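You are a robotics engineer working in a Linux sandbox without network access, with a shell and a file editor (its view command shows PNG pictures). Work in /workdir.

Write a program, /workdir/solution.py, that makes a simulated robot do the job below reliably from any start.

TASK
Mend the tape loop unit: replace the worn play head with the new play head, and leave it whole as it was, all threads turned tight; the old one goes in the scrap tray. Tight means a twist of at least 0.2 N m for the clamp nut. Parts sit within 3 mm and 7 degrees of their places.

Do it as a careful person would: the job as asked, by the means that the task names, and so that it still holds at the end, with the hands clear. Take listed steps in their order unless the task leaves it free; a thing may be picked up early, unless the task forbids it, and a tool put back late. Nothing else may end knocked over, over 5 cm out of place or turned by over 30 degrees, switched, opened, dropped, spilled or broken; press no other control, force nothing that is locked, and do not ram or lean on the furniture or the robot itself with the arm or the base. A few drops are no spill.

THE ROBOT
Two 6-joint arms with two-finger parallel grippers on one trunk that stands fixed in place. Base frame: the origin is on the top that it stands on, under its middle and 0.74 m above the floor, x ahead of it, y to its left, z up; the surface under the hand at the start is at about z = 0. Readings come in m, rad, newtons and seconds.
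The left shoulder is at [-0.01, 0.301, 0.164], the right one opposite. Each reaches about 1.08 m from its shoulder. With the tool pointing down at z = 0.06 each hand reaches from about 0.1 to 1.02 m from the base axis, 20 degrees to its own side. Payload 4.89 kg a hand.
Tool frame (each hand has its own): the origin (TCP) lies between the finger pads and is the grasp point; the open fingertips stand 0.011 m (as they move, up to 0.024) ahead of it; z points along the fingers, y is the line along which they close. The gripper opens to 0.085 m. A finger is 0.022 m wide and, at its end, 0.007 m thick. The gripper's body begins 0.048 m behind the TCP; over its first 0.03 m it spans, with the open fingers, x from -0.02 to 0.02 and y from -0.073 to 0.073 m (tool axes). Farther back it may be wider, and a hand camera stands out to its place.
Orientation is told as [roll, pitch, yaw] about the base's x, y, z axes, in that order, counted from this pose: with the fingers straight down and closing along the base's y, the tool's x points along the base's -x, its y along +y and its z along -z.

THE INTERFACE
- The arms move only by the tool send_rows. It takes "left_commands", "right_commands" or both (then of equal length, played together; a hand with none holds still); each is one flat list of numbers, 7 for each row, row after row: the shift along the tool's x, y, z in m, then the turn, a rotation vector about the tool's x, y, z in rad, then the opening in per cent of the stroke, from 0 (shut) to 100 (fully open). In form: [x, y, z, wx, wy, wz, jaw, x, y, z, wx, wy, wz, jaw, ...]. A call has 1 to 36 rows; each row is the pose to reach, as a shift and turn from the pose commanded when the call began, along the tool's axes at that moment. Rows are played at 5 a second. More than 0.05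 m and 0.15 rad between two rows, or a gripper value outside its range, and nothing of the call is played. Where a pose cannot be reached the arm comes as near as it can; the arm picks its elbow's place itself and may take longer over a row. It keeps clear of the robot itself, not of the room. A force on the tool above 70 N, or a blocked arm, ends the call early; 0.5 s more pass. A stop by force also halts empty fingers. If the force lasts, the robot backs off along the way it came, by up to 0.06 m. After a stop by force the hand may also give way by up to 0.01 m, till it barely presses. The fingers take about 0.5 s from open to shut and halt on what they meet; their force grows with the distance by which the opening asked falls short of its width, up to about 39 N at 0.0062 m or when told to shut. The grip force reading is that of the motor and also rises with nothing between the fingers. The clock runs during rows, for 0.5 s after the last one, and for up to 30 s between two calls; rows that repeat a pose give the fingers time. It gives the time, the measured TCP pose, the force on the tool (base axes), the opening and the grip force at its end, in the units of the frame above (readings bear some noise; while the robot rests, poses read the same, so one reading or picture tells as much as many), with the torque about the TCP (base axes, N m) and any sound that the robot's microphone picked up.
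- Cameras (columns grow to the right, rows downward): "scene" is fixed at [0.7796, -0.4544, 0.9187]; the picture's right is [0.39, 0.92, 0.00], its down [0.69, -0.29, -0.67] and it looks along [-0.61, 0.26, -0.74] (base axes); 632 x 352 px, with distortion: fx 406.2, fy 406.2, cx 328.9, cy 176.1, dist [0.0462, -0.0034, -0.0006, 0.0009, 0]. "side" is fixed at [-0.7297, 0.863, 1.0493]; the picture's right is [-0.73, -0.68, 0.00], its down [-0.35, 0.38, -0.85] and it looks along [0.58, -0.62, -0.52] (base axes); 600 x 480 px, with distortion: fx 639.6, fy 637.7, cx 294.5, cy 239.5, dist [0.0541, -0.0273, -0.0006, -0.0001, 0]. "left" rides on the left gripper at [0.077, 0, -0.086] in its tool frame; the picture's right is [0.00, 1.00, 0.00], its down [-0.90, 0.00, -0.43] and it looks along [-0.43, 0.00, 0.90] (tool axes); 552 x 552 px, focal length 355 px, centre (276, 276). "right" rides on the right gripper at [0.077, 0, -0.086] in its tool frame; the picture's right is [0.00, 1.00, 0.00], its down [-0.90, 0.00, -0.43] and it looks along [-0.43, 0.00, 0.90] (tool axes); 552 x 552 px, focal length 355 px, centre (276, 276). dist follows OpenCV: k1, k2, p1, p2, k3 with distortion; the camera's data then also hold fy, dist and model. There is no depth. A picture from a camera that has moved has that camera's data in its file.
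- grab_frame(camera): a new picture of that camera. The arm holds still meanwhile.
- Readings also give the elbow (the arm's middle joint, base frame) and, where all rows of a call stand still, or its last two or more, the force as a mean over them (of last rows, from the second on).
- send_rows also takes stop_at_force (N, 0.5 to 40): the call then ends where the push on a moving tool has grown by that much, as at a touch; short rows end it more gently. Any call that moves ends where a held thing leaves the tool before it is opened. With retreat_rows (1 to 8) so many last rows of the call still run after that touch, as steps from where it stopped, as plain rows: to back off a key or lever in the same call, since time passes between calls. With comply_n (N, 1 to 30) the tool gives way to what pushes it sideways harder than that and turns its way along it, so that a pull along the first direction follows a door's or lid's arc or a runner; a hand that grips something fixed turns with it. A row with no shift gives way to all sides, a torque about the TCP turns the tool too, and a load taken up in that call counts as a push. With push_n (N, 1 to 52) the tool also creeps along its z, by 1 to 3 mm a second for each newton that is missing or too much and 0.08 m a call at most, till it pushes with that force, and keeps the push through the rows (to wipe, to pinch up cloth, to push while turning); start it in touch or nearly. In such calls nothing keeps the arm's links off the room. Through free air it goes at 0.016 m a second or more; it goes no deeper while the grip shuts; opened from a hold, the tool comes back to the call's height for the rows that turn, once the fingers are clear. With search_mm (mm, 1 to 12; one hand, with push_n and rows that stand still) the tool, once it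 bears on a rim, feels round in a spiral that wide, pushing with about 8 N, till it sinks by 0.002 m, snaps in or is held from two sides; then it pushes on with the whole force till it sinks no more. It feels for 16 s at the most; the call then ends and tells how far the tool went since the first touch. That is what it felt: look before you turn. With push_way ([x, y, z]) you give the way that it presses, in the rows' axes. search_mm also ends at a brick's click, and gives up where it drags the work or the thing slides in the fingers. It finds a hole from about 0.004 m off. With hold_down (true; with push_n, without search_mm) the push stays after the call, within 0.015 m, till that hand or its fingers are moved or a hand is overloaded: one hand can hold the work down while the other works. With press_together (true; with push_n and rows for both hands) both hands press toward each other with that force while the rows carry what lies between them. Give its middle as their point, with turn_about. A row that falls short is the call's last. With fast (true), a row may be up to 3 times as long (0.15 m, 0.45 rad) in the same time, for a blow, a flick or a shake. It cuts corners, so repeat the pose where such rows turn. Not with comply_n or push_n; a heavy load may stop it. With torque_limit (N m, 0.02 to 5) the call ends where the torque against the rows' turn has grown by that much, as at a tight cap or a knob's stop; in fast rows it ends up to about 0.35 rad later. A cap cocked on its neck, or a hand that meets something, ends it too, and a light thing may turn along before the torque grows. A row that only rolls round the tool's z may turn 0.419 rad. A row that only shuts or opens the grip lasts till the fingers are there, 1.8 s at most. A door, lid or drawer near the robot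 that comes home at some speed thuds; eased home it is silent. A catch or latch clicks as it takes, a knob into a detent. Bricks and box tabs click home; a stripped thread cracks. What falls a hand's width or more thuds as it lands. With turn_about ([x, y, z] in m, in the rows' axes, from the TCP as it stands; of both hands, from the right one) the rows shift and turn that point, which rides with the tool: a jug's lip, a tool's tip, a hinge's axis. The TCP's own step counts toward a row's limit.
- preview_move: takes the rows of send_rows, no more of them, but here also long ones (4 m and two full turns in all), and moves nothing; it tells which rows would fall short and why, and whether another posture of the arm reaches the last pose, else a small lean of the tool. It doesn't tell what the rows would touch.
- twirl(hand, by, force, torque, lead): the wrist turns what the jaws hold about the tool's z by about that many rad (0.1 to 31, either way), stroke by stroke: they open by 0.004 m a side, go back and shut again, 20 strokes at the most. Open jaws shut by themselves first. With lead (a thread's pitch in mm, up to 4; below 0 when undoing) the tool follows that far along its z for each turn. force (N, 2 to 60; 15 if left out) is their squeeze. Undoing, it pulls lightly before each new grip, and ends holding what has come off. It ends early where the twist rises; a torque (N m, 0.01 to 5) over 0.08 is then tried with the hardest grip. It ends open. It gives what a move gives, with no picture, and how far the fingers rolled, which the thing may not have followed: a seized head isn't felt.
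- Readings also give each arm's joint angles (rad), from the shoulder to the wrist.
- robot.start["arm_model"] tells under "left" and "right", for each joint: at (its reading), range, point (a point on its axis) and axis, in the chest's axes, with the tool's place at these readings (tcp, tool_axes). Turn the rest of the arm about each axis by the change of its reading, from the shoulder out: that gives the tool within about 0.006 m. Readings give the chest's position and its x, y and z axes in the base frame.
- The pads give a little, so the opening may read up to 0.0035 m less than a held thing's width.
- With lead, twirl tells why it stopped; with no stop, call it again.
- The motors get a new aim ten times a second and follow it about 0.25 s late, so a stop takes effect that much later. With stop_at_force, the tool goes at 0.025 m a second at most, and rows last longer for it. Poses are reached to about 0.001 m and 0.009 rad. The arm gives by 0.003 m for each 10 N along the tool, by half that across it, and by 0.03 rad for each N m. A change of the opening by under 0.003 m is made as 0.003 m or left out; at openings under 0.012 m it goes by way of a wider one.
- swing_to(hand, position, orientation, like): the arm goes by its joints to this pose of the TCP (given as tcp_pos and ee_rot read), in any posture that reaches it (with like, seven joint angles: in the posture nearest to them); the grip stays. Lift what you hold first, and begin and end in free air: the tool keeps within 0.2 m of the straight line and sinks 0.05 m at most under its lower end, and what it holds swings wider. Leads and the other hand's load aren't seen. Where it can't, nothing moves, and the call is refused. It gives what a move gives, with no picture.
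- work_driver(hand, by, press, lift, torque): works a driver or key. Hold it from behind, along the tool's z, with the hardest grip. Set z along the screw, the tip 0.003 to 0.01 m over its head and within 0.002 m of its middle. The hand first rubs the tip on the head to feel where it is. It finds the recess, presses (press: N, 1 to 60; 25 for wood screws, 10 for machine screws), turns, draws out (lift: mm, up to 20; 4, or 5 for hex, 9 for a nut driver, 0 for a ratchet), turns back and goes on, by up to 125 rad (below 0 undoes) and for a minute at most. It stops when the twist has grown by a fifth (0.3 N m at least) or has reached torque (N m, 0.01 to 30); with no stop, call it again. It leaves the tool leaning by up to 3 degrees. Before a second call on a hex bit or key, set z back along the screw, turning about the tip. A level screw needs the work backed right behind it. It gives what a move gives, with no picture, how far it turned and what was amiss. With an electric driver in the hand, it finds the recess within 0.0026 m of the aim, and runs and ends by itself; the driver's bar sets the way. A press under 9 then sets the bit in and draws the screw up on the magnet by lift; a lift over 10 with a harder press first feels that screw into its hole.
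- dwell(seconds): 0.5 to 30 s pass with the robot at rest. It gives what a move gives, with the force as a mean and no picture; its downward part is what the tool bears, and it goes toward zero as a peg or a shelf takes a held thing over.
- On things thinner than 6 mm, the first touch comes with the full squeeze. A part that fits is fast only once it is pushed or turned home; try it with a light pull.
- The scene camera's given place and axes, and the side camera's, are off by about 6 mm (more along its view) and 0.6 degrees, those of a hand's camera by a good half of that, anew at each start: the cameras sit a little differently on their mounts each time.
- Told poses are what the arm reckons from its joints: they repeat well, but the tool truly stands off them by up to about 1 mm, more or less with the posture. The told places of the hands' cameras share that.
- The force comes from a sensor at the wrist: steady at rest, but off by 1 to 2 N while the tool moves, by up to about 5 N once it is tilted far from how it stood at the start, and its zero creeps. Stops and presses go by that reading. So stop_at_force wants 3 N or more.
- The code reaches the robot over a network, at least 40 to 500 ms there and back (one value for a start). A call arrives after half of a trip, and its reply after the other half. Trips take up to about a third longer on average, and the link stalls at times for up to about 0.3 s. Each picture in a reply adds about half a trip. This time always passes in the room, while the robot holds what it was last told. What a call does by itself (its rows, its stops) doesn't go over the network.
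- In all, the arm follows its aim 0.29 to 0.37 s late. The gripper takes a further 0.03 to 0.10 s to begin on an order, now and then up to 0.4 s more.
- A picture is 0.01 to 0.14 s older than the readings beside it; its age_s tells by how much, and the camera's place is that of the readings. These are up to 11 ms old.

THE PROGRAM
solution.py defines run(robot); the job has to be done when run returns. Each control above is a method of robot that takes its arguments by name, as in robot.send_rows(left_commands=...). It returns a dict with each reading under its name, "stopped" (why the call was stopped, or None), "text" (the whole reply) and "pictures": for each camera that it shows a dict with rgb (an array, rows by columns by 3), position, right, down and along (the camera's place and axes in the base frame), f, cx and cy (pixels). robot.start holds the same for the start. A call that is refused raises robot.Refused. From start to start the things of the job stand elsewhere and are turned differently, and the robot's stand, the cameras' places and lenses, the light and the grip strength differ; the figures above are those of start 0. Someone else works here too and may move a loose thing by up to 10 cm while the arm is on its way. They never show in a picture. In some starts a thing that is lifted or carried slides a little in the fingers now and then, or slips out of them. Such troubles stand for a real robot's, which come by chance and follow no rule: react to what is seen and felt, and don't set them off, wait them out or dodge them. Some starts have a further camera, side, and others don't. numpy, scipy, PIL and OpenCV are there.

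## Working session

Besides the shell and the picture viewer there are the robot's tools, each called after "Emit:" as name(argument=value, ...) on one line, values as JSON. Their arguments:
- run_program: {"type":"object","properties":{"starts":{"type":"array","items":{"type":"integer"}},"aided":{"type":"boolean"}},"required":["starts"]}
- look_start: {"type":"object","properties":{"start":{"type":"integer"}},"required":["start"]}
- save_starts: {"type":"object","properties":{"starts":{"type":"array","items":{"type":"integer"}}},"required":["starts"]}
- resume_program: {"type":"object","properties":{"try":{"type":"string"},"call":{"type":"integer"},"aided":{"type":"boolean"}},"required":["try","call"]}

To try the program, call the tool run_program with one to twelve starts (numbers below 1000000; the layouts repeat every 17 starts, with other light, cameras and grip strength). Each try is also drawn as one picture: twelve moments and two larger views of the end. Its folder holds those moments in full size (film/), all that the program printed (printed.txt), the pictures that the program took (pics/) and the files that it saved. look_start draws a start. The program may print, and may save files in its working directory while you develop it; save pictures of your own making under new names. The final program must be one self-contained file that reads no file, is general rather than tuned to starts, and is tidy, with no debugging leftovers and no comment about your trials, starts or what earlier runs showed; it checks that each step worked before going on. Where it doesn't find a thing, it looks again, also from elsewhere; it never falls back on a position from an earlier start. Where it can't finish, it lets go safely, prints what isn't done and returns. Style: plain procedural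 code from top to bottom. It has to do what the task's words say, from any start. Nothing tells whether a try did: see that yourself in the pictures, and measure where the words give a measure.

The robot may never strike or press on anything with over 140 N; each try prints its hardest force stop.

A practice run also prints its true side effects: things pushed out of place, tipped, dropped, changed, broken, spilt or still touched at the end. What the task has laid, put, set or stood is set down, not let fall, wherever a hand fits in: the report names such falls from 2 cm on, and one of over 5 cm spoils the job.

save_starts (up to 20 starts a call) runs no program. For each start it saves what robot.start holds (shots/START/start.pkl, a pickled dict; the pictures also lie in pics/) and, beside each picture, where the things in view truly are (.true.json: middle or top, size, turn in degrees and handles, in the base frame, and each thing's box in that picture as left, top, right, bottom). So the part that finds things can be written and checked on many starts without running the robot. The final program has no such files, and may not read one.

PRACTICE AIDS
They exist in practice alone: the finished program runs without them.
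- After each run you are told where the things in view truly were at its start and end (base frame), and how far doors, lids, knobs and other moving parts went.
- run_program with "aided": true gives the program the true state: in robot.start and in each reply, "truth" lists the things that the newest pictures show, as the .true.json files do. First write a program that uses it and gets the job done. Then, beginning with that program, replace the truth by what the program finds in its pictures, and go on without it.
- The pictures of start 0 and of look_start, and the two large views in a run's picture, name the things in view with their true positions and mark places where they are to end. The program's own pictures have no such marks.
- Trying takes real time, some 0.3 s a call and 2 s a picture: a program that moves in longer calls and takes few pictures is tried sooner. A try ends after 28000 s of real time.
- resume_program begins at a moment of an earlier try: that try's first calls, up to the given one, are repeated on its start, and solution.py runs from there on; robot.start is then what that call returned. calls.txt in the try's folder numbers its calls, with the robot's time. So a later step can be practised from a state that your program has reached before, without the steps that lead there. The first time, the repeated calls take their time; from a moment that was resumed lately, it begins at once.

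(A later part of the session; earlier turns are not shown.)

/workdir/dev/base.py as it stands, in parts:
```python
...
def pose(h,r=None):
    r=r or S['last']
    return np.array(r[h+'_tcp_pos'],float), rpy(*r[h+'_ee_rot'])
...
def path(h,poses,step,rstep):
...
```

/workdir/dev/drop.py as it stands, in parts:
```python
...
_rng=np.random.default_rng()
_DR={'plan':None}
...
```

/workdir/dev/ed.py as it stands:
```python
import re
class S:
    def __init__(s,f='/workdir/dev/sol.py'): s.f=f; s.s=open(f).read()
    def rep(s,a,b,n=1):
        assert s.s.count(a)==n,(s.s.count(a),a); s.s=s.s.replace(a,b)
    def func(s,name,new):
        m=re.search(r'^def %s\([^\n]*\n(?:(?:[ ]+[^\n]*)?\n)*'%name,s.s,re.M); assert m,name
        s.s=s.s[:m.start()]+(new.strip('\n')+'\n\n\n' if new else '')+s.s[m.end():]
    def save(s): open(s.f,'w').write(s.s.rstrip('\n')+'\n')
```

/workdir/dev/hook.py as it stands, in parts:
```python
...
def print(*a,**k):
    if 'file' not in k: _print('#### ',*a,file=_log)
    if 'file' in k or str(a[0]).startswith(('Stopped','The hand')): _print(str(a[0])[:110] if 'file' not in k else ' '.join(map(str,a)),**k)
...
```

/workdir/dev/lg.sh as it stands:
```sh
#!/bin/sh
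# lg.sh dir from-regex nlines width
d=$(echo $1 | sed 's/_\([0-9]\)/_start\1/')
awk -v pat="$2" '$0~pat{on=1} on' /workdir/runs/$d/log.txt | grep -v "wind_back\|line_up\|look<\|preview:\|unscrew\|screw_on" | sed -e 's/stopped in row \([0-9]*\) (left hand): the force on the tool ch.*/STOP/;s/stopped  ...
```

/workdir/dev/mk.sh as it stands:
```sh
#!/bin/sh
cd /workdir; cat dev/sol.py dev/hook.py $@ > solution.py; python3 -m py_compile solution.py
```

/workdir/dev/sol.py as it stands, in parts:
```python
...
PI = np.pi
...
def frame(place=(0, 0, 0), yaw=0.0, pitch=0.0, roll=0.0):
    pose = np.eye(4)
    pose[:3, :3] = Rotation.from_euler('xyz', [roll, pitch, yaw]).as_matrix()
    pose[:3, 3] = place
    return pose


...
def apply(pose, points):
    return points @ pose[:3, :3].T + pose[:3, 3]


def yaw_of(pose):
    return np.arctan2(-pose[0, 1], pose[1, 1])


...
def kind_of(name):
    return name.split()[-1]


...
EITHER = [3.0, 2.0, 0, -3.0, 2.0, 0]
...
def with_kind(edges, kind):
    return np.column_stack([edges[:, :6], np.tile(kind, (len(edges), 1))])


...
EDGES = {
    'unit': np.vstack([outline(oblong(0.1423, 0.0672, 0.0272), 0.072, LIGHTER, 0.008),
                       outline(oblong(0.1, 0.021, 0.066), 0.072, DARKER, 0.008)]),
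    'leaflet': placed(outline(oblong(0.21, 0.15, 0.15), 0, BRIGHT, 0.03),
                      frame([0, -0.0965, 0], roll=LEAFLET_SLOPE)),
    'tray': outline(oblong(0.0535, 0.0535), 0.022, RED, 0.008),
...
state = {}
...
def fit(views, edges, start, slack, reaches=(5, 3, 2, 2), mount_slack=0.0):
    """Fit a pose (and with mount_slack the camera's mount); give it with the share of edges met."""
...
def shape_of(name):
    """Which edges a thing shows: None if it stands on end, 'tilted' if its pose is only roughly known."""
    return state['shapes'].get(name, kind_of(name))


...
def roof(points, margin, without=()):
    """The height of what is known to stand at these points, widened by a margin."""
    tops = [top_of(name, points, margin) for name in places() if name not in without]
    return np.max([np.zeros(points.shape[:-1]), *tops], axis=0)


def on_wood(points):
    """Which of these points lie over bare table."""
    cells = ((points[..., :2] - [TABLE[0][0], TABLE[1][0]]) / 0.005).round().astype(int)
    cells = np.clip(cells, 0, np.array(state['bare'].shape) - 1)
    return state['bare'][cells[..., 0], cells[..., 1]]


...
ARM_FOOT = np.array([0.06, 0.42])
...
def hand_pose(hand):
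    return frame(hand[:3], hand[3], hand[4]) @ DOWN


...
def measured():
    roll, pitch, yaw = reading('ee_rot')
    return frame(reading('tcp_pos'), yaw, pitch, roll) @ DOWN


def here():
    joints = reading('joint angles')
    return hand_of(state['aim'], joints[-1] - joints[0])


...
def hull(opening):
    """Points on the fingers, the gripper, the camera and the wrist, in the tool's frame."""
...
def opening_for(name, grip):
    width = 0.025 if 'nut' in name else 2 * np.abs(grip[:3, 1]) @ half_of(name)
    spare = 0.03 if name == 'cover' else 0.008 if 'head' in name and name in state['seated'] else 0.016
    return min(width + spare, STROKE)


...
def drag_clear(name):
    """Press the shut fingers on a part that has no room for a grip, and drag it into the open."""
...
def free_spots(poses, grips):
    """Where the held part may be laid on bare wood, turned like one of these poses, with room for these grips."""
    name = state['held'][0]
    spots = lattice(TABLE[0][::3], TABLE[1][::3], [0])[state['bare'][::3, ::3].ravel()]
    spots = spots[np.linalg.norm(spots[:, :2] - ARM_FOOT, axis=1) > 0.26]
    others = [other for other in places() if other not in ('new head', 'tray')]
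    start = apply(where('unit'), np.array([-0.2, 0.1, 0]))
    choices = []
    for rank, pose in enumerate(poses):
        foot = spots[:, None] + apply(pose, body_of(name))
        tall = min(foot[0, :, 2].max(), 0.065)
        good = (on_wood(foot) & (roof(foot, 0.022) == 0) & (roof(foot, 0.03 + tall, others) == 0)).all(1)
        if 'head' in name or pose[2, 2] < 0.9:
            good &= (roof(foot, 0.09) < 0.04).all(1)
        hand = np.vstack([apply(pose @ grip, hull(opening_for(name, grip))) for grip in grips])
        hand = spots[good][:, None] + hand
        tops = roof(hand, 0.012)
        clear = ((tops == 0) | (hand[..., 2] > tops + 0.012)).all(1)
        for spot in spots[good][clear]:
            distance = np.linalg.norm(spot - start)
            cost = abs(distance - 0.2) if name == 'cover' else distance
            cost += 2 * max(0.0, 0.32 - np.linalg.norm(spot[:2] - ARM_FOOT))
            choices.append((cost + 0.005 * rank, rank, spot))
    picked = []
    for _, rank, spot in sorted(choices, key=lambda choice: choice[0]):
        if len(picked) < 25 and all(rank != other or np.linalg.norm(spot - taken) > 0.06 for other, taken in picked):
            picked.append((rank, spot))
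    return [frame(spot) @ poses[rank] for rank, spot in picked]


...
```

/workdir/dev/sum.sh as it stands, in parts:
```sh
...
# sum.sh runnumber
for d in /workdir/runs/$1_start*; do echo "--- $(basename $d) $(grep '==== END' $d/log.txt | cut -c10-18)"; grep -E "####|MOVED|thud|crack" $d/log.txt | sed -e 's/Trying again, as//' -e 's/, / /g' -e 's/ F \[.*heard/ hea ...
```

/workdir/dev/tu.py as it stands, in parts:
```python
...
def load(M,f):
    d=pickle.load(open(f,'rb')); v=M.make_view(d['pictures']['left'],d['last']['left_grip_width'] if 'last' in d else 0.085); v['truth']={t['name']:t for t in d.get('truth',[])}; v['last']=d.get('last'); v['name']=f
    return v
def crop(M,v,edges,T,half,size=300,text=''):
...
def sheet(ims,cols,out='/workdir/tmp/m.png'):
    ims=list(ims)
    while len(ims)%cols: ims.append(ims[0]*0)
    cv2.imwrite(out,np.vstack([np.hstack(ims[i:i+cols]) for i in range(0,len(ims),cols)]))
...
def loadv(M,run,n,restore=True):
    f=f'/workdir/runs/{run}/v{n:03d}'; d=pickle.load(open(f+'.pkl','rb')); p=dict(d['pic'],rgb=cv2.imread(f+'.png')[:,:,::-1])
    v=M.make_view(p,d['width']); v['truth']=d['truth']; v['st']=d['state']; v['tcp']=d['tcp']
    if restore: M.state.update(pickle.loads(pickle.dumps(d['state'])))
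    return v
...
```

```bash
cd /workdir/dev; cat > e23.py <<'EOF'
from ed import *
s=S()
s.rep("""        tall = min(foot[0, :, 2].max(), 0.065)
        good = (on_wood(foot) & (roof(foot, 0.022) == 0) & (roof(foot, 0.03 + tall, others) == 0)).all(1)
        if 'head' in name or pose[2, 2] < 0.9:
            good &= (roof(foot, 0.09) < 0.04).all(1)
        hand = np.vstack([apply(pose @ grip, hull(opening_for(name, grip))) for grip in grips])
        hand = spots[good][:, None] + hand
        tops = roof(hand, 0.012)
        clear = ((tops == 0) | (hand[..., 2] > tops + 0.012)).all(1)
        for spot in spots[good][clear]:
            distance = np.linalg.norm(spot - start)
            cost = abs(distance - 0.2) if name == 'cover' else distance
            cost += 2 * max(0.0, 0.32 - np.linalg.norm(spot[:2] - ARM_FOOT))
            choices.append((cost + 0.005 * rank, rank, spot))
""","""        good = (on_wood(foot) & (roof(foot, 0.015) == 0)).all(1)
        hand = np.vstack([apply(pose @ grip, hull(opening_for(name, grip))) for grip in grips]) + spots[good, None]
        tops = roof(hand, 0.012)
        good[good] = ((tops == 0) | (hand[..., 2] > tops + 0.012)).all(1)
        foot, tall = foot[good], min(foot[0, :, 2].max(), 0.065)
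        crowded = [roof(foot, 0.025) > 0, roof(foot, 0.03 + tall / 2, others) > 0, roof(foot, 0.03 + tall, others) > 0]
        if 'head' in name or pose[2, 2] < 0.9:
            crowded += [roof(foot, 0.06) > 0.04, roof(foot, 0.09) > 0.04]
        distances = np.linalg.norm(spots[good] - start, axis=1) - 0.2 * (name == 'cover')
        inward = np.maximum(0, 0.32 - np.linalg.norm(spots[good, :2] - ARM_FOOT, axis=1))
        costs = np.abs(distances) + 2 * inward + 0.2 * np.sum(np.any(crowded, 2), 0) + 0.005 * rank
        choices += [(cost, rank, spot) for cost, spot in zip(costs, spots[good])]
""")
s.save()
EOF
python3 e23.py; cat > t19.py <<'EOF'
from tu import *
import sol as M
from sol import *
n=len(glob.glob('/workdir/runs/024_start13/v*.pkl'))
v=loadv(M,'024_start13',n); del state['seated']['cover']
grip=hand_pose([0,0,.045,0,0]); state['held']='cover',np.linalg.inv(grip)
t=time.time(); ps=free_spots([frame(yaw=y) for y in np.array([0,-1,1,-2,2,4,-3,3])*PI/4],[grip]); print(time.time()-t)
for p in ps[:10]: print(p[:2,3],round(yaw_of(p),2))
EOF
python3 t19.py; grep "preview:" ../runs/024_start13/log.txt | cut -c1-120 | head -5; cat ../tmp/x.py | tail -50 | cut -c1-200
```

```text
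0.5491340160369873
[0.32 0.28] -1.57
[0.32 0.28] 1.57
[0.52 0.45] -0.0
[0.52 0.45] 3.14
[ 0.37 -0.23] -1.57
[ 0.37 -0.23] 1.57
[0.32 0.42] -1.57
[0.32 0.42] 1.57
32 preview:  row 6, 7, 8, 9 (row 6: the arm would meet the robot's body; short by 0.0
33 preview:  row 6, 7, 8, 9 (row 6: the arm would meet the robot's body; short by 0.0
34 preview:  row 11, 12, 13 (row 11: the arm would meet the robot's body; short by 0.
35 preview:  row 21, 22, 23 (row 21: the arm would meet the robot's body; short by 0.
36 preview:  row 21, 22, 23 (row 21: the arm would meet the robot's body; short by 0.

import base64,zlib
def _run(robot):
    state.update(_pk.loads(zlib.decompress(base64.b64decode("eJztnX1sE2UcxzvWUQlomFEgkpgaIiwOh0QRAjM3GWzCYAtOdCQa6NaDdunuuvbqBjLSKMJmDhezh7cYJBBfMNE4RySYOc8NGbBF0URiFhCCL1FQHGEBZQnMW7cbs2mvz/Pcc7277vl
    _D['n']=31; _D['pic']=10
    state['reply']=robot.dwell(seconds=0.5)
    body()
def body():
    L('BODY'); hunt('new head'); retry(approach,'new head')
    for n in ['cover','left nut']: retry(remove,n)
    retry(refit,'left nut'); retry(refit,'cover')
```

```bash
cd /workdir/dev; cat > drop2.py <<'EOF'

# ---- random emulated drops in the real job (dev only)
_PLAN={'cover':(.6,.45),'nut':(.45,.11),'bar':(.5,.35),'shield':(.6,.11),'head':(.6,.4)}
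_grasp2=grasp; _retry2=retry
def retry(step,*a,**k):
    _DR['armed']=True; return _retry2(step,*a,**k)
def grasp(name,grip):
    _grasp2(name,grip); _DR['plan']=None
    p,length=_PLAN[kind_of(name)]
    if _DR.get('armed') and _rng.random()<p and shape_of(name)==kind_of(name):
        _DR['armed']=False; z0=measured()[2,3]
        left=[0.035 if _rng.random()<.12 else _rng.uniform(.035,length)]
        def when(hands):
            d=np.cumsum(np.linalg.norm(np.diff(np.array([here()]+list(hands))[:,:3],axis=0),axis=1))
            if d[-1]<left[0]: left[0]-=d[-1]; return None
            return int(np.argmax(d>=left[0]))
        _DR['plan']=(name,when)
_release2=release
def release(pose):
    _DR['plan']=None; _release2(pose)
EOF
cd ..; sh dev/mk.sh dev/drop.py dev/drop2.py; cat > dev/rec.sh <<'EOF'
#!/bin/sh
# rec.sh run : one line per recovery event
for d in /workdir/runs/$1_start$2*; do echo "--- $(basename $d) $(grep '==== END' $d/log.txt | cut -c10-18)"; awk '
/DROP/{printf "\n%s %s:", $2 $3, substr($0,index($0,"["))}
/OUTLINE/{q=substr($0,index($0," q ")+3,4); e=index($0,"ERR"); printf " O%s%s", q, e?substr($0,e+3,index(substr($0,e)," tilt")+5):""}
/FIND .* r 0.(02|13|2|5) /&&on{s=substr($0,index($0," r ")+3); printf " F%s", substr(s,1,index(s,"[")-2)}
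/OUTLINE/{on=1} /==== STEP/{on=0}
/drag_clear.*push_n/{printf " DRAG"}
/release<lay_down/&&on&&/set_opening/{printf " LAY"}
/####/&&!/slipped/{printf " #%s", substr($0,23,42)}
/Traceback/{printf " CRASH"}
END{print ""}' $d/log.txt | sed -e 's/\.0\b//g;s/, / /g;s/ tilt / t/g;s/ q / /g' | cut -c1-${3:-230} | grep -v "^$"; done
EOF
```

```text
(no output)
```

Emit:
run_program(starts=[6,9,10,12,13,14,0,8], aided=true)

```text
start 6: the program ran to its end; ended at 825 s after 439 calls; force stops 0; side effects: none; picture: runs/025_start6/film.png
truly, at the start (base frame, m): tape loop unit middle [0.227, 0.074, 0.066], turned -100.0 degrees; new play head middle [0.248, 0.341, 0.015], turned -122.0 degrees; head cover middle [0.215, 0.076, 0.105], turned -100.0 degrees; echo scrap top [0.256, -0.192, 0.004], turned -77.0 degrees; echo leaflet middle [0.518, 0.11, 0.133], turned -80.0 degrees; red kids t-shirt middle [0.452, -0.418, 0.044], its own corners (two of the hem, then the upper outer ends) [[0.446, -0.358, 0.01], [0.46, -0.419, 0.006], [0.349, -0.461, 0.005], [0.534, -0.371, 0.005]], the middle of its top edge [0.422, -0.463, 0.009], 16% lying open
truly, at the end (base frame, m): tape loop unit middle [0.227, 0.074, 0.066], turned -100.0 degrees; erase head middle [0.222, 0.111, 0.091], turned -100.0 degrees; record head middle [0.215, 0.076, 0.091], turned -100.0 degrees; new play head middle [0.379, 0.414, 0.015], turned -45.0 degrees; head shield middle [0.215, 0.076, 0.103], turned -100.0 degrees; clamp bar middle [0.353, 0.029, 0.005], turned -101.0 degrees; clamp nut middle [0.294, 0.141, 0.088], turned -97.0 degrees; clamp nut middle [0.267, -0.014, 0.088], turned -153.0 degrees; head cover middle [0.512, 0.476, 0.033], turned -45.0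 degrees; worn play head middle [0.209, 0.041, 0.091], turned -100.0 degrees; echo scrap top [0.256, -0.192, 0.004], turned -77.0 degrees; echo leaflet middle [0.54, 0.124, 0.133], turned -87.0 degrees; spare head pad middle [0.236, 0.39, 0.006], turned -90.0 degrees
Stopped, as the bar cannot be brought to hand. Not done: take off the bar; take off the shield; look at the he

start 9: the program ran to its end; ended at 1486 s after 809 calls; force stops 0; side effects: none; picture: runs/025_start9/film.png
truly, at the start (base frame, m): tape loop unit middle [0.216, 0.002, 0.066], turned -82.0 degrees; new play head middle [0.237, 0.281, 0.027], turned -38.0 degrees; head cover middle [0.204, 0.0, 0.105], turned -82.0 degrees; echo scrap top [0.22, -0.356, 0.004], turned -82.0 degrees; echo leaflet middle [0.483, -0.115, 0.133], turned -82.0 degrees; red kids t-shirt middle [0.452, -0.568, 0.044], its own corners (two of the hem, then the upper outer ends) [[0.446, -0.508, 0.01], [0.46, -0.569, 0.006], [0.349, -0.611, 0.005], [0.534, -0.521, 0.005]], the middle of its top edge [0.422, -0.613, 0.009], 16% lying open; merch bin middle [0.44, -0.563, 0.043], turned -90.0 degrees; purple mini plug middle [0.549, 0.457, 0.014], turned -90.0 degrees
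truly, at the end (base frame, m): 
Stopped, as the shield did not go into its seat, time after time. Not done: fit the shield; fit the bar; fit t

start 10: the program ran to its end; ended at 1242 s after 688 calls; force stops 0; side effects: none; picture: runs/025_start10/film.png
truly, at the start (base frame, m): tape loop unit middle [0.206, 0.087, 0.066], turned -107.0 degrees; new play head middle [0.287, 0.427, 0.009], turned 105.0 degrees; head cover middle [0.194, 0.091, 0.105], turned -107.0 degrees; echo scrap top [0.263, -0.215, 0.004], turned -72.0 degrees; echo leaflet middle [0.506, 0.054, 0.133], turned -92.0 degrees; purple mini plug middle [0.549, 0.607, 0.014], turned -90.0 degrees; spare head pad middle [0.22, 0.403, 0.006], turned -86.0 degrees; purple mini lead middle [0.395, 0.607, 0.011]; red mini plug middle [0.549, 0.639, 0.014], turned -90.0 degrees; red mini lead middle [0.395, 0.639, 0.011]
truly, at the end (base frame, m): tape loop unit middle [0.205, 0.087, 0.066], turned -107.0 degrees; erase head middle [0.205, 0.126, 0.091], turned -107.0 degrees; record head middle [0.195, 0.091, 0.091], turned -107.0 degrees; new play head middle [0.183, 0.056, 0.091], turned -107.0 degrees; head shield middle [0.255, 0.068, 0.087], turned -108.0 degrees; clamp bar middle [0.365, 0.475, 0.005], turned 180.0 degrees; clamp nut middle [0.279, 0.145, 0.088], turned -38.0 degrees; clamp nut middle [0.234, -0.004, 0.088], turned -38.0 degrees; head cover middle [0.515, 0.4, 0.033], turned -90.0 degrees; worn play head middle [0.259, -0.215, 0.015], turned 107.0 degrees; echo scrap top [0.263, -0.215, 0.004], turned -72.0 degrees; spare head pad middle [0.22, 0.403, 0.006], turned -86.0 degrees
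Stopped, as the shield did not go into its seat, time after time. Not done: fit the shield; fit the bar; fit t

start 12: the program ran to its end; ended at 1915 s after 947 calls; force stops 1, the hardest at 112 N; side effects: none; picture: runs/025_start12/film.png
truly, at the start (base frame, m): tape loop unit middle [0.225, 0.099, 0.066], turned -94.0 degrees; new play head middle [0.216, 0.437, 0.027], turned 150.0 degrees; head cover middle [0.213, 0.1, 0.105], turned -94.0 degrees; echo scrap top [0.227, -0.185, 0.004], turned -89.0 degrees; echo leaflet middle [0.517, 0.029, 0.133], turned -98.0 degrees; purple mini plug middle [0.549, 0.607, 0.014], turned -90.0 degrees; purple mini lead middle [0.395, 0.607, 0.011]
truly, at the end (base frame, m): tape loop unit middle [0.142, -0.029, 0.066], turned -87.0 degrees; new play head middle [0.131, -0.065, 0.091], turned -87.0 degrees; head cover middle [0.13, -0.029, 0.105], turned -88.0 degrees; worn play head middle [0.218, -0.228, 0.019], turned -87.0 degrees; echo scrap top [0.22, -0.23, 0.004], turned -87.0 degrees; spare head pad middle [0.231, 0.417, 0.006], turned -70.0 degrees

start 13: the program ran to its end; ended at 1528 s after 809 calls; force stops 0; side effects: none; picture: runs/025_start13/film.png
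truly, at the start (base frame, m): tape loop unit middle [0.161, 0.075, 0.066], turned -85.0 degrees; new play head middle [0.2, 0.312, 0.027], turned -49.0 degrees; head cover middle [0.149, 0.074, 0.105], turned -85.0 degrees; echo scrap top [0.235, -0.214, 0.004], turned -69.0 degrees; purple mini plug middle [0.549, 0.557, 0.014], turned -90.0 degrees; red mini plug middle [0.549, 0.589, 0.014], turned -90.0 degrees; green mini plug middle [0.549, 0.621, 0.014], turned -90.0 degrees; orange mini plug middle [0.549, 0.653, 0.014], turned -90.0 degrees; echo leaflet middle [0.464, 0.12, 0.133], turned -99.0 degrees; purple mini lead middle [0.395, 0.557, 0.011]; red mini lead middle [0.395, 0.589, 0.011]; left lead board middle [0.395, 0.605, 0.004], turned -90.0 degrees; green mini lead middle [0.395, 0.621, 0.011]; orange mini lead middle [0.395, 0.653, 0.011]
truly, at the end (base frame, m): tape loop unit middle [0.131, 0.067, 0.066], turned -81.0 degrees; new play head middle [0.124, 0.03, 0.091], turned -82.0 degrees; head cover middle [0.119, 0.066, 0.105], turned -81.0 degrees; worn play head middle [0.231, -0.217, 0.019], turned -70.0 degrees; echo scrap top [0.235, -0.216, 0.004], turned -70.0 degrees; echo leaflet middle [0.465, 0.12, 0.133], turned -99.0 degrees; spare head pad middle [0.23, 0.34, 0.006], turned -90.0 degrees

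start 14: the program ran to its end; ended at 2372 s after 1346 calls; force stops 0; side effects: none; picture: runs/025_start14/film.png
truly, at the start (base frame, m): tape loop unit middle [0.184, 0.076, 0.066], turned -103.0 degrees; new play head middle [0.244, 0.344, 0.015], turned -164.0 degrees; head cover middle [0.172, 0.079, 0.105], turned -103.0 degrees; echo scrap top [0.236, -0.191, 0.004], turned -123.0 degrees; echo leaflet middle [0.495, 0.074, 0.133], turned -96.0 degrees; purple mini plug middle [0.549, 0.607, 0.014], turned -90.0 degrees; red mini plug middle [0.549, 0.639, 0.014], turned -90.0 degrees; green mini plug middle [0.549, 0.671, 0.014], turned -90.0 degrees; orange mini plug middle [0.549, 0.703, 0.014], turned -90.0 degrees; purple mini lead middle [0.395, 0.607, 0.011]; red mini lead middle [0.395, 0.639, 0.011]; left lead board middle [0.395, 0.655, 0.004], turned -90.0 degrees; green mini lead middle [0.395, 0.671, 0.011]
truly, at the end (base frame, m): tape loop unit middle [0.184, 0.076, 0.066], turned -103.0 degrees; erase head middle [0.18, 0.114, 0.091], turned -103.0 degrees; record head middle [0.172, 0.079, 0.091], turned -103.0 degrees; new play head middle [0.284, 0.223, 0.015], turned -163.0 degrees; head shield middle [0.236, 0.065, 0.087], turned -104.0 degrees; clamp bar middle [0.366, 0.551, 0.005], turned 172.0 degrees; clamp nut middle [0.254, 0.14, 0.088], turned -150.0 degrees; clamp nut middle [0.219, -0.013, 0.088], turned -1.0 degrees; head cover middle [0.41, 0.445, 0.033], turned 0.0 degrees; worn play head middle [0.233, -0.191, 0.019], turned -123.0 degrees; echo scrap top [0.236, -0.191, 0.004], turned -123.0 degrees; spare head pad middle [0.238, 0.391, 0.006], turned -93.0 degrees; echo leaflet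 middle [0.495, 0.074, 0.133], turned -96.0 degrees
Stopped, as the fingers did not close on the new head, time after time. Not done: fit the new head; fit the sh

start 0: the program ran to its end; ended at 1112 s after 563 calls; force stops 1, the hardest at 122 N; side effects: none; picture: runs/025_start0/film.png
truly, at the start (base frame, m): tape loop unit middle [0.196, -0.108, 0.066], turned -86.0 degrees; new play head middle [0.16, 0.183, 0.011], turned -86.0 degrees; head cover middle [0.184, -0.109, 0.105], turned -86.0 degrees; echo scrap top [0.24, -0.363, 0.004], turned -89.0 degrees; echo leaflet middle [0.463, -0.039, 0.133], turned -94.0 degrees; red kids t-shirt middle [0.452, -0.618, 0.044], its own corners (two of the hem, then the upper outer ends) [[0.446, -0.558, 0.01], [0.46, -0.619, 0.006], [0.349, -0.661, 0.005], [0.534, -0.571, 0.005]], the middle of its top edge [0.422, -0.663, 0.009], 16% lying open; merch bin middle [0.44, -0.613, 0.043], turned -90.0 degrees
truly, at the end (base frame, m): tape loop unit middle [0.155, -0.165, 0.066], turned -77.0 degrees; head cover middle [0.143, -0.167, 0.105], turned -77.0 degrees; worn play head middle [0.239, -0.364, 0.019], turned -87.0 degrees; echo scrap top [0.241, -0.365, 0.004], turned -88.0 degrees; purple mini lead middle [0.395, 0.407, 0.011]; red mini lead middle [0.395, 0.439, 0.011]; purple mini plug middle [0.242, 0.407, 0.014], turned 90.0 degrees; green mini lead middle [0.395, 0.471, 0.011]; red mini plug middle [0.242, 0.439, 0.014], turned 90.0 degrees; left lead board middle [0.395, 0.455, 0.004], turned -90.0 degrees; green mini plug middle [0.242, 0.471, 0.014], turned 90.0 degrees; orange mini lead middle [0.395, 0.503, 0.011]

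start 8: the program ran to its end; ended at 728 s after 379 calls; force stops 0; side effects: none; picture: runs/025_start8/film.png
truly, at the start (base frame, m): tape loop unit middle [0.164, 0.074, 0.066], turned -92.0 degrees; new play head middle [0.212, 0.44, 0.015], turned -89.0 degrees; head cover middle [0.152, 0.075, 0.105], turned -92.0 degrees; echo scrap top [0.242, -0.183, 0.004], turned -97.0 degrees; echo leaflet middle [0.469, 0.064, 0.133], turned -74.0 degrees; purple mini plug middle [0.549, 0.607, 0.014], turned -90.0 degrees; spare head pad middle [0.23, 0.39, 0.006], turned -90.0 degrees; purple mini lead middle [0.395, 0.607, 0.011]; red mini plug middle [0.549, 0.639, 0.014], turned -90.0 degrees; red mini lead middle [0.395, 0.639, 0.011]; green mini plug middle [0.549, 0.671, 0.014], turned -90.0 degrees; left lead board middle [0.395, 0.655, 0.004], turned -90.0 degrees
truly, at the end (base frame, m): tape loop unit middle [0.164, 0.074, 0.066], turned -92.0 degrees; record head middle [0.152, 0.075, 0.091], turned -92.0 degrees; new play head middle [0.151, 0.038, 0.091], turned -92.0 degrees; head shield middle [0.151, 0.075, 0.103], turned -92.0 degrees; clamp bar middle [0.151, 0.074, 0.113], turned -92.0 degrees; clamp nut middle [0.22, 0.149, 0.088], turned -58.0 degrees; clamp nut middle [0.259, -0.025, 0.013], turned 79.0 degrees; head cover middle [0.486, 0.475, 0.033], turned -45.0 degrees; worn play head middle [0.243, -0.184, 0.019], turned -96.0 degrees; echo scrap top [0.242, -0.183, 0.004], turned -97.0 degrees; spare head pad middle [0.23, 0.39, 0.006], turned -90.0 degrees; echo leaflet middle [0.469, 0.064, 0.133], turned -74.0 degrees
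Stopped, as the hand cannot get at the right nut. Not done: fit the right nut; fit the left nut; fit the cover
```

```bash
cd /workdir; sh dev/rec.sh 025 "" 260; grep -h "MOVED tape\|MOVED echo leaf" runs/025_start*/log.txt | wc -l
```

```text
--- 025_start0 t 1112.4 
coverat [-244 89 141]:
newhead [-220 3 58]: O1.68 [-0 1 2] t0 2 F0.02 0.86 head
barat [-55 50 137]: O3.04 [0 -0 1] t0 2 F0.02 0.97 bar
coverat [-391 172 70]: # a move ended early: stopped in row 23 (le # the cover did not go into its seat.
--- 025_start10 t 1241.5 
coverat [-265 69 131]:
leftnut [-80 48 141]: O2.20 [89 135 -39] t0 2 F0.02 0.98 nut
rightnut [70 55 128]: O2.80 [-0 -1 -0] t0 3 F0.02 0.93 nut
barat [-110 18 171]: O3.69 F0.02 0.93 bar
shieldat [-0 33 144]: O4.49 [-2 0 1] t180 F0.02 0.71 shield
wornhead [57 78 152]: O3.99 [-0 0 1] t0 2 F0.02 0.51 head
shieldat [-230 77 57]: O2.34 F0.02 0.84 shield # the shield did not go into its seat. F0.13 0.92 unit # the shield did not go into its seat. F0.13 0.93 unit # the shield did not go into its seat. F0.13 0.92 unit # the shield did not go into its seat. F0.13 0.9
--- 025_start12 t 1914.7 
leftnut [-65 27 172]: O1.03 [37 145 -41] t0 3 F0.02 0.56 nut # the fingers did not close on the left nut O1.04 [37 144 -41] t0 2 F0.02 0.50 nut # the fingers did not close on the left nut O1.08 [37 143 -41] t0 2 F0.02 0.51 nut F0.13 0.98 nut O1.75 [-1 2 4] t90
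shieldat [1 22 145]: O3.24 [0 1 1] t23  F0.02 0.00 shield DRAG O3.34 F0.02 0.64 shield DRAG O3.47 F0.02 0.85 shield
barat [-206 88 77]: O3.17 F0.02 0.99 bar
rightnut [84 21 171]: O1.60 [1 2 0] t0 3 F0.02 0.82 nut
coverat [-258 130 88]: # a move ended early: stopped in row 18 (le # the cover did not go into its seat.
--- 025_start13 t 1528.3 
coverat [-112 151 107]:
leftnut [-73 58 126]: O3.47 [40 154 -37] t0 3 F0.02 0.75 nut
rightnut [80 46 167]: O1.57 [-3 0 -1] t18  F0.02 0.80 nut
barat [153 96 133]: O2.78 [0 1 2] t0 4 F0.02 1.00 bar
wornhead [95 112 140]: O2.09 [1 2 3] t0 3 F0.02 0.44 head on its back DRAG O3.82 [1 1 -1] t0 2 F0.02 0.39 head
shieldat [0 45 145]: O2.14 [-4 -0 -3] t0 2 F0.02 0.81 shield
barat [177 111 116]: O2.33 [-3 3 9] t0 4 F0.02 0.99 bar
leftnut [-72 97 121]: O2.84 [72 159 -36] t0 2 F0.02 0.89 nut
coverat [-112 152 107]: # the cover did not go into its seat.
--- 025_start14 t 2371.6 
coverat [-0 0 191]:
rightnut [64 68 126]: O3.71 [-1 -1 1] t0 2 F0.02 0.85 nut
barat [20 41 161]: O2.25 [-1 -1 1] t90  F0.02 0.15 bar DRAG O2.64 [-2 0 3] t90  F0.02 0.22 bar DRAG O2.26 [-1 -0 -0] t90  F0.02 0.14 bar DRAG O2.64 [-1 2 2] t90  F0.02 0.21 bar DRAG O2.66 [-2 1 1] t90  F0.02 0.21 bar DRAG O2.22 [-1 -1 3] t90  F0.02 0.15 bar DR
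shieldat [-0 55 141]: O3.37 [-2 -2 2] t25  F0.02 0.63 shield DRAG O4.91 [-2 -1 1] t0 2 F0.02 0.70 shield
newhead [-156 69 156]: O1.35 [-3 -2 23] t0 3 F0.02 0.97 head # a move ended early: out of reach. DRAG F0.13 0.98 head DRAG F0.13 0.98 head # the fingers did not close on the new head F0.13 0.97 head # the fingers did not close on the new head F0.13 0.97 head D
--- 025_start6 t 825.4 m
coverat [-103 15 201]:
leftnut [-81 56 121]: O4.37 [84 134 -34] t0 2 F0.02 0.91 nut
barat [42 116 120]: O4.39 F0.02 1.00 bar DRAG F0.13 0.99 bar DRAG F0.13 0.99 bar DRAG F0.13 0.98 bar DRAG F0.13 0.99 bar DRAG F0.13 0.98 bar DRAG F0.13 0.99 bar DRAG F0.13 0.99 bar DRAG F0.13 0.99 bar DRAG F0.13 0.99 bar DRAG F0.13 0.99 bar DRAG F0.13 0.98 bar
--- 025_start8 t 727.8 m
rightnut [74 66 126]: O3.26 [-0 -0 0] t0 2 F0.02 0.81 nut
rightnut [73 77 121]: O1.28 [0 -0 1] t90  F0.02 0.22 nut upside down #hand cannot get at the right nut. Not done
--- 025_start9 t 1485.5 
leftnut [-78 29 172]: O1.39 [11 159 -46] t0 2 F0.02 0.53 nut DRAG O1.34 [11 161 -46] t0 2 F0.02 0.61 nut
rightnut [78 46 141]: O1.68 [-3 3 3] t180 F0.02 0.75 nut # the fingers did not close on the right nu O1.74 [-3 3 2] t180 F0.02 0.70 nut
barat [-155 99 123]: O4.62 [0 -2 -0] t0 2 F0.02 0.95 bar
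shieldat [0 0 145]: O3.09 [-1 1 3] t157 F0.02 0.60 shield O3.24 [-0 -0 3] t157 F0.02 0.65 shield O3.21 [-0 1 4] t157 F0.02 0.00 shield DRAG O2.98 [-1 1 2] t157 F0.02 0.20 shield DRAG O2.45 [2 0 1] t180 F0.02 0.63 shield # the shield did not go into its seat. F
4
```

```bash
cd /workdir; grep -E "drag_clear|MOVED|FIND bar" runs/025_start6/log.txt | grep -v "travel<\|rise\|set_opening" | sed -e 's/, / /g;s/\.0\b//g;s/stopped in row.*/STOP/' -e "s/'push_way.*}/}/" | cut -c1-140 | head -14; echo; sh dev/lg.sh 025_14 "DROP new head" 400 170 | grep -E "drag_clear|MOVED|FIND new|####|grasp|reach" | grep -v "so<drag\|rise" | sed -e "s/push_way.*}/}/" | cut -c1-150 | head -30
```

```text
   !!MOVED echo leaflet [0.518 0.11 0.133] -80 0 -> [0.54 0.124 0.133] -87 0
   FIND bar r 0.02 q 1.00 bar [353.5 21.1 0] -100.9  0.1s
277 t499 move<drag_clear<approach 36 {'stop_at_force': 4} [353.6 20.8 32.8] [0 -1.76] F [-2.2 2.6 11.3] T -0.04 w 0  STOP
   !!MOVED clamp bar [0.215 0.076 0.149] -100 0 -> [0.354 -0.013 0.004] -101 180
278 t501 move<drag_clear<approach 9 {'push_n': 5 } [354 -18.3 32.7] [0 -1.76] F [0.5 1.9 6.2] T -0.04 w 0  
   FIND bar r 0.13 q 0.99 bar [353.5 -15.7 0] -100.8 ERR [0.5 -1.7] 0.2 tilt 180 0.3s
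289 t523 move<drag_clear<approach 33 {'stop_at_force': 4} [353.9 -15.4 32.7] [0 -0.71] F [0.8 -1 1.4] T 0 w 0  STOP
   !!MOVED clamp bar [0.354 -0.013 0.004] -101 180 -> [0.354 0.025 0.004] -101 180
290 t526 move<drag_clear<approach 9 {'push_n': 5 } [354 23.5 32.8] [-0 -0.71] F [0.5 -2.5 4.7] T -0.01 w 0  
   FIND bar r 0.13 q 0.99 bar [353.8 23.3 0] -101 ERR [-0.2 -1.7] 0 tilt 180 0.3s
301 t547 move<drag_clear<approach 36 {'stop_at_force': 4} [354.5 22.8 32.8] [-0 -1.76] F [0.2 -0.1 1.4] T -0.01 w 0  STOP
   !!MOVED clamp bar [0.354 0.025 0.004] -101 180 -> [0.354 -0.013 0.004] -101 180
302 t550 move<drag_clear<approach 9 {'push_n': 5 } [354.7 -16.7 32.8] [0 -1.76] F [0.9 2.3 6.1] T -0.03 w 0  
   FIND bar r 0.13 q 0.98 bar [354.2 -14.5 0] -101  0.3s

####  Trying again as the new head slipped out of the fingers.
   FIND new head r 0.02 q 0.97 head [276 222.9 0] -67.8 ERR [-1 -0.1] -0.8 tilt 0 0.2s
   FIND new head r 0.11 q 1.03 head [276.2 222.5 0] -67.5 ERR [-0.8 -0.5] -0.5 tilt 0 0.0s
####  Trying again as a move ended early: out of reach.
1103 t1885 travel<drag_clear<approach 8  [281.1 229.3 139] [0.35 0.92] F [-0.2 -0.8 0.9] w 85.1  
1105 t1893 drag_clear<approach 32 {saf: 4} [280.9 229.4 55.9] [0.36 0.91] F [0.2 -0.7 1.9] w 0  STOP
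1106 t1896 drag_clear<approach 9 {push_n: 5 } [309.3 257.5 49.5] [0.36 0.91] F [0.2 -1.5 0.5] w 0  
   FIND new head r 0.13 q 0.98 head [277.1 222.7 0] -66.7 ERR [-0.9 -0.3] 0.3 tilt 0 0.4s
1115 t1909 travel<drag_clear<approach 14  [278.6 235.6 133.3] [0.6 1.46] F [0.3 -0.8 1] w 85.1  
1117 t1918 drag_clear<approach 30 {saf: 4} [278.7 235.6 55.6] [0.59 1.45] F [-0.4 -1.1 2.1] w 0  STOP
1118 t1922 drag_clear<approach 19 {push_n: 5 } [368.3 236 46.5] [0.59 1.45] F [-0.1 -0.9 0.9] w 0  
   FIND new head r 0.13 q 0.98 head [279.3 222.1 0] -67.9 ERR [-0.7 0.1] 0.1 tilt 0 0.4s
   FIND new head r 0.11 q 1.03 head [279.1 221.7 0] -68.1 ERR [-0.9 -0.3] -0.1 tilt 0 0.0s
1130 t1943 grasp<grasp 19 {saf: 6} [282.8 237.9 25.5] [0.96 1.36] F [0.5 -1.5 1.4] w 43.2  
1131 t1945 so<grasp<grasp 1  [283 237.9 25.6] [0.96 1.35] F [0.4 -1.4 1.7] w 24.4  
1132 t1946 so<grasp<grasp 1  [283 237.9 25.5] [0.96 1.35] F [0.7 -1 1.3] w 42.8  
####  Trying again as the fingers did not close on the new head.
   FIND new head r 0.13 q 0.97 head [277.7 222.5 0] -69.8 ERR [-1.3 -0.5] 0.2 tilt 0 0.3s
   FIND new head r 0.11 q 1.03 head [277.9 222 0] -70.2 ERR [-1.1 -1] -0.2 tilt 0 0.0s
1144 t1968 grasp<grasp 19 {saf: 6} [281.7 238.2 25.7] [0.96 1.32] F [0.5 -1.5 1.2] w 43.2  
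1145 t1969 so<grasp<grasp 1  [281.7 238.2 25.7] [0.96 1.32] F [0.6 -1.3 1.2] w 23.9  
1146 t1970 so<grasp<grasp 1  [281.7 238.2 25.7] [0.96 1.32] F [0.6 -1.3 1.2] w 43.7  
####  Trying again as the fingers did not close on the new head.
   FIND new head r 0.13 q 0.97 head [276.2 222.7 0] -73.5 ERR [-0.8 -0.3] -0.5 tilt 0 0.4s
1155 t1985 travel<drag_clear<approach 12  [278.8 235.4 114.2] [0.6 1.34] F [0 -0.9 1] w 84.9  
1157 t1992 drag_clear<approach 24 {saf: 4} [279.4 235.5 55.8] [0.6 1.33] F [0.5 -1.4 1.8] w 0  STOP
1158 t1997 drag_clear<approach 19 {push_n: 5 } [343 300 46.3] [0.6 1.33] F [0.2 -0.9 0.7] w 0  
   FIND new head r 0.13 q 0.98 head [278.1 222.7 0] -74.5 ERR [-0.9 -0.3] -0.5 tilt 0 0.4s
1167 t2010 travel<drag_clear<approach 12  [281.6 235.5 114.1] [0.6 1.32] F [0.5 -0.7 1.1] w 85.1  
1169 t2017 drag_clear<approach 24 {saf: 4} [281.5 235.4 55.6] [0.6 1.32] F [-0.1 -1.1 2.1] w 0  STOP
```

```bash
cd /workdir/dev; for a in "6 bar" "14 bar" "8 right.nut" "14 new.head" "9 shield" "10 shield"; do set -- $a; grep -B3 -m1 "FIND $2 r 0.02" ../runs/025_start$1/log.txt | grep -o "PIC [0-9]*" | tail -1; done;  grep -B3 "FIND right nut r 0.02" ../runs/025_start8/log.txt | grep -o "PIC [0-9]*" | tail -1; grep -B3 "FIND shield r 0.02" ../runs/025_start9/log.txt | grep -o "PIC [0-9]*" | tail -1
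```

```text
PIC 45
PIC 45
PIC 32
PIC 263
PIC 103
PIC 71
PIC 62
PIC 147
```

```bash
cd /workdir/dev; grep -B6 "MOVED echo leaflet" ../runs/025_start6/log.txt | sed -e 's/, / /g' | cut -c1-150; grep -B8 -m1 "out of reach\.$" ../runs/025_start14/log.txt | sed -e 's/, / /g' | cut -c1-230 | tail -5; cat > t20.py <<'EOF'
from tu import *
import sol as M, re
from sol import *
ims=[]
for run in ['025_start10','025_start9','025_start12','025_start13','025_start14']:
    L=open(f'/workdir/runs/{run}/log.txt').read().split('\n'); k=0
    for i,l in enumerate(L):
        m=re.match(r'   FIND shield r 0.(11|02|008) q (\S+) shield \[(.*?), (.*?), (.*?)\] (\S+)',l)
        if m and float(m[2])>.6 and (k<4 if run[-2:] in('10','t9') else k<2) and (m[1]!='11' or run[-2:] in('10','t9')):
            n=[int(x) for x in re.findall(r'PIC (\d+)','\n'.join(L[:i]))][-1]
            v=loadv(M,run,n); T=frame(np.array(m.groups()[2:5],float)/1000,np.radians(float(m[6])))
            t=[x['tilt'] for x in v['truth'] if x['name']=='head shield']
            ims.append(crop(M,v,EDGES['shield'][:0+len(EDGES['shield']):8],T,.06,240,f'{run[9:]}:{n} {t}')); k+=1
sheet(ims[:15],5)
EOF
python3 t20.py
```

```text
90 t121 move<line_up<lower_onto 27  [514.9 476.4 200.6] [0.0 -0.78] F [0.2 -0.2 -1.0] T 0.01 w 52.4 IH [2.0 -1.0 -1.0] y-0 t0 
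91 t129 move<lower_onto<lay_down 36 {'stop_at_force': 4} [514.4 475.7 94.3] [0.0 -0.78] F [0.1 -0.2 -0.3] T 0.02 w 52.4 IH [2.0 -0.0 0.0] y-0 t0 
92 t133 move<lower_onto<lay_down 25 {'stop_at_force': 4} [513.9 474.7 44.4] [0.0 -0.78] F [0.1 -0.5 1.3] T -0.01 w 52.4 IH [2.0 -0.0 -1.0] y-0 t0 stop
93 t134 set_opening<release<release 1  [513.8 474.7 44.3] [0.0 -0.78] F [0.6 -0.2 -0.1] T 0.01 w 82.5  
94 t136 move<rise<release 5  [513.5 474.6 111.7] [0.0 -0.78] F [0.6 -0.6 0.0] T 0.0 w 82.5  
==== STEP record_unit t 135.9
   !!MOVED echo leaflet [0.518 0.11 0.133] -80.0 0 -> [0.54 0.124 0.133] -87.0 0
1098 t1879 travel<go_over<approach 26  [280.4 240.7 117.7] [0.94 1.32] F [0.7 -0.6 1.0] T -0.08 w 85.1  
1099 look<look<confirm PIC 264
   FIND new head r 0.11 q 1.03 head [276.2 222.5 0.0] -67.5 ERR [-0.8 -0.5] -0.5 tilt 0 0.0s
1100 t1880 move<line_up<grasp 2  [280.4 240.8 117.7] [0.94 1.32] F [0.6 -0.8 1.0] T -0.06 w 43.2  left hand out of reach approached as far as the arm can: row 1 (row 1: the arm would meet the robot's body; short by 0.002 m and 0.0
####  Trying again as a move ended early: out of reach.
```

View /workdir/tmp/m.png

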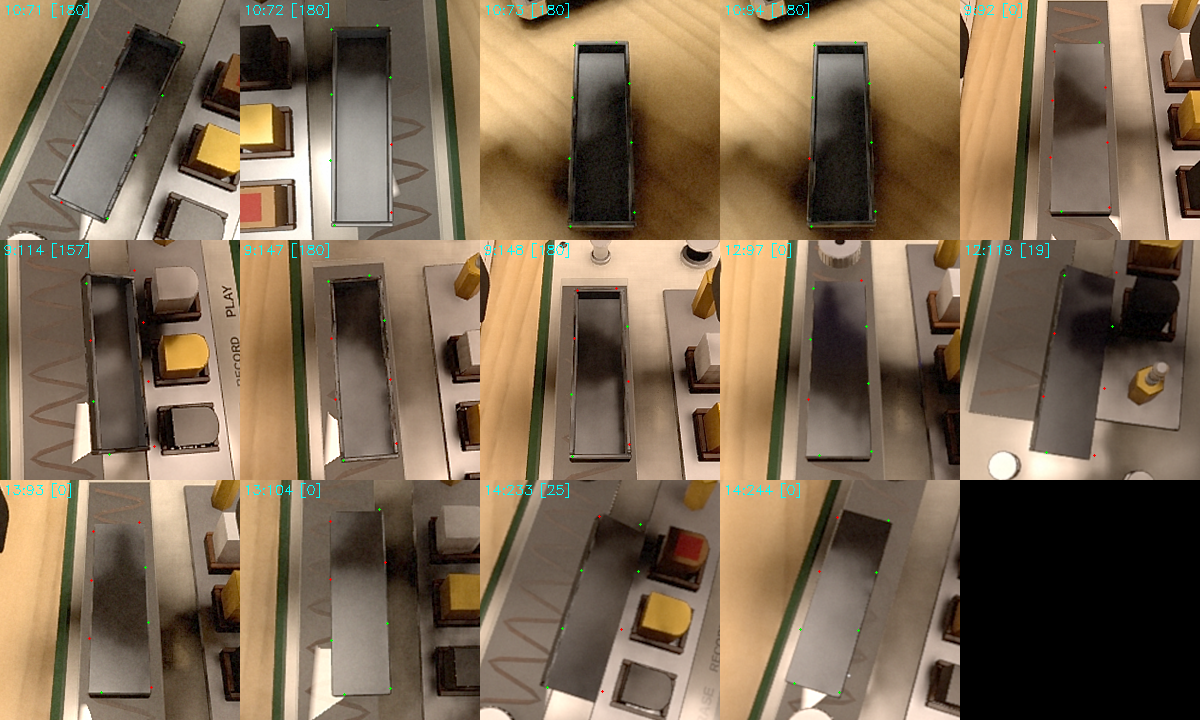

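```bash
cd /workdir/dev; cat > t21.py <<'EOF'
from tu import *
import sol as M, re
from sol import *
T=pickle.load(open('../tmp/trials.pkl','rb')); S=[]
for i,t in enumerate(T):
    if 'nut' in t['name'] and t['close']: S.append((t['run'],t['close'],None))
for run in sorted(os.path.basename(p) for p in glob.glob('/workdir/runs/025_*')):
    L=open(f'/workdir/runs/{run}/log.txt').read().split('\n')
    for i,l in enumerate(L):
        m=re.match(r'   FIND \w+ nut r 0.02 q (\S+) .*?\[(.*?), (.*?), (.*?)\] (\S+)',l)
        if m: S.append((run,[int(x) for x in re.findall(r'PIC (\d+)','\n'.join(L[:i]))][-3:],np.array(m.groups()[1:4],float)/1000))
out=[]
for run,pics,c in S:
    vs=[loadv(M,run,n) for n in pics]
    if c is None: c=apply(vs[0]['told'],np.array([0,0,.22]))
    tr=[x for v in vs for x in v['truth'] if x['name']=='clamp nut']
    if not tr: continue
    t=min(tr,key=lambda x:np.linalg.norm(x['centre']-c))
    if np.linalg.norm(t['centre']-c)>.05 or 8<t['tilt']<172: continue
    out.append((run,pics,t['centre'],t['tilt']))
pickle.dump(out,open('../tmp/nuts.pkl','wb')); ims=[]
for run,pics,c,tilt in out:
    vs=[loadv(M,run,n) for n in pics]; p=frame(np.array(c)-[0,0,.0065]); sl=np.array([0.004, 0.004, 0.0003, 0.001, 0.001,.001]); r=[]
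    for sh in ('nut','nut upside down'):
        r+=[fit(vs,EDGES[sh],p,sl,(3,2,2))[1],fit(vs,with_kind(EDGES[sh],EITHER),p,sl,(3,2,2))[1]]
    print(run[9:],pics[0],round(c[2],3),tilt,np.round(r,2))
    ims.append((tilt,crop(M,vs[-1],EDGES['nut'][::10],p,.022,150,f'{run[9:]}:{pics[0]} {tilt}')))
sheet([i for _,i in sorted(ims,key=lambda e:-e[0])][:16],8)
EOF
python3 t21.py
```

```text
0 21 0.079 0 [0.92 0.94 0.48 0.51]
0 33 0.079 0 [0.88 0.9  0.5  0.52]
10 21 0.13 0 [0.91 0.96 0.51 0.55]
10 33 0.13 0 [0.89 0.94 0.47 0.53]
12 21 0.079 0 [0.95 0.97 0.4  0.45]
12 33 0.079 0 [0.96 0.99 0.42 0.49]
13 21 0.13 0 [0.64 0.83 0.39 0.49]
13 33 0.13 0 [0.62 0.87 0.41 0.52]
14 21 0.124 0 [0.59 0.74 0.37 0.53]
14 33 0.13 0 [0.73 0.85 0.4  0.49]
4 21 0.13 0 [0.74 0.83 0.38 0.43]
4 33 0.13 0 [0.74 0.91 0.43 0.48]
6 21 0.13 0 [0.95 0.97 0.49 0.55]
6 33 0.13 0 [0.58 0.76 0.47 0.47]
7 24 0.088 0 [0.98 1.   0.47 0.48]
7 36 0.13 0 [0.84 0.99 0.51 0.58]
8 21 0.13 0 [0.8  0.9  0.43 0.53]
8 33 0.13 0 [0.78 0.89 0.44 0.5 ]
9 21 0.13 0 [0.87 0.92 0.48 0.57]
9 33 0.13 0 [0.93 0.98 0.51 0.56]
10 29 0.088 0 [0.96 1.   0.47 0.47]
10 42 0.088 0 [0.94 0.97 0.48 0.54]
12 158 0.079 0 [0.88 0.93 0.54 0.6 ]
13 29 0.088 0 [0.78 0.94 0.42 0.55]
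13 135 0.088 0 [0.84 0.92 0.51 0.57]
14 30 0.088 0 [0.85 0.92 0.54 0.6 ]
6 29 0.088 0 [0.9  0.93 0.5  0.52]
8 30 0.088 0 [0.86 0.85 0.48 0.54]
9 51 0.079 180 [0.77 0.77 0.7  0.7 ]
9 63 0.079 180 [0.65 0.66 0.6  0.6 ]
```

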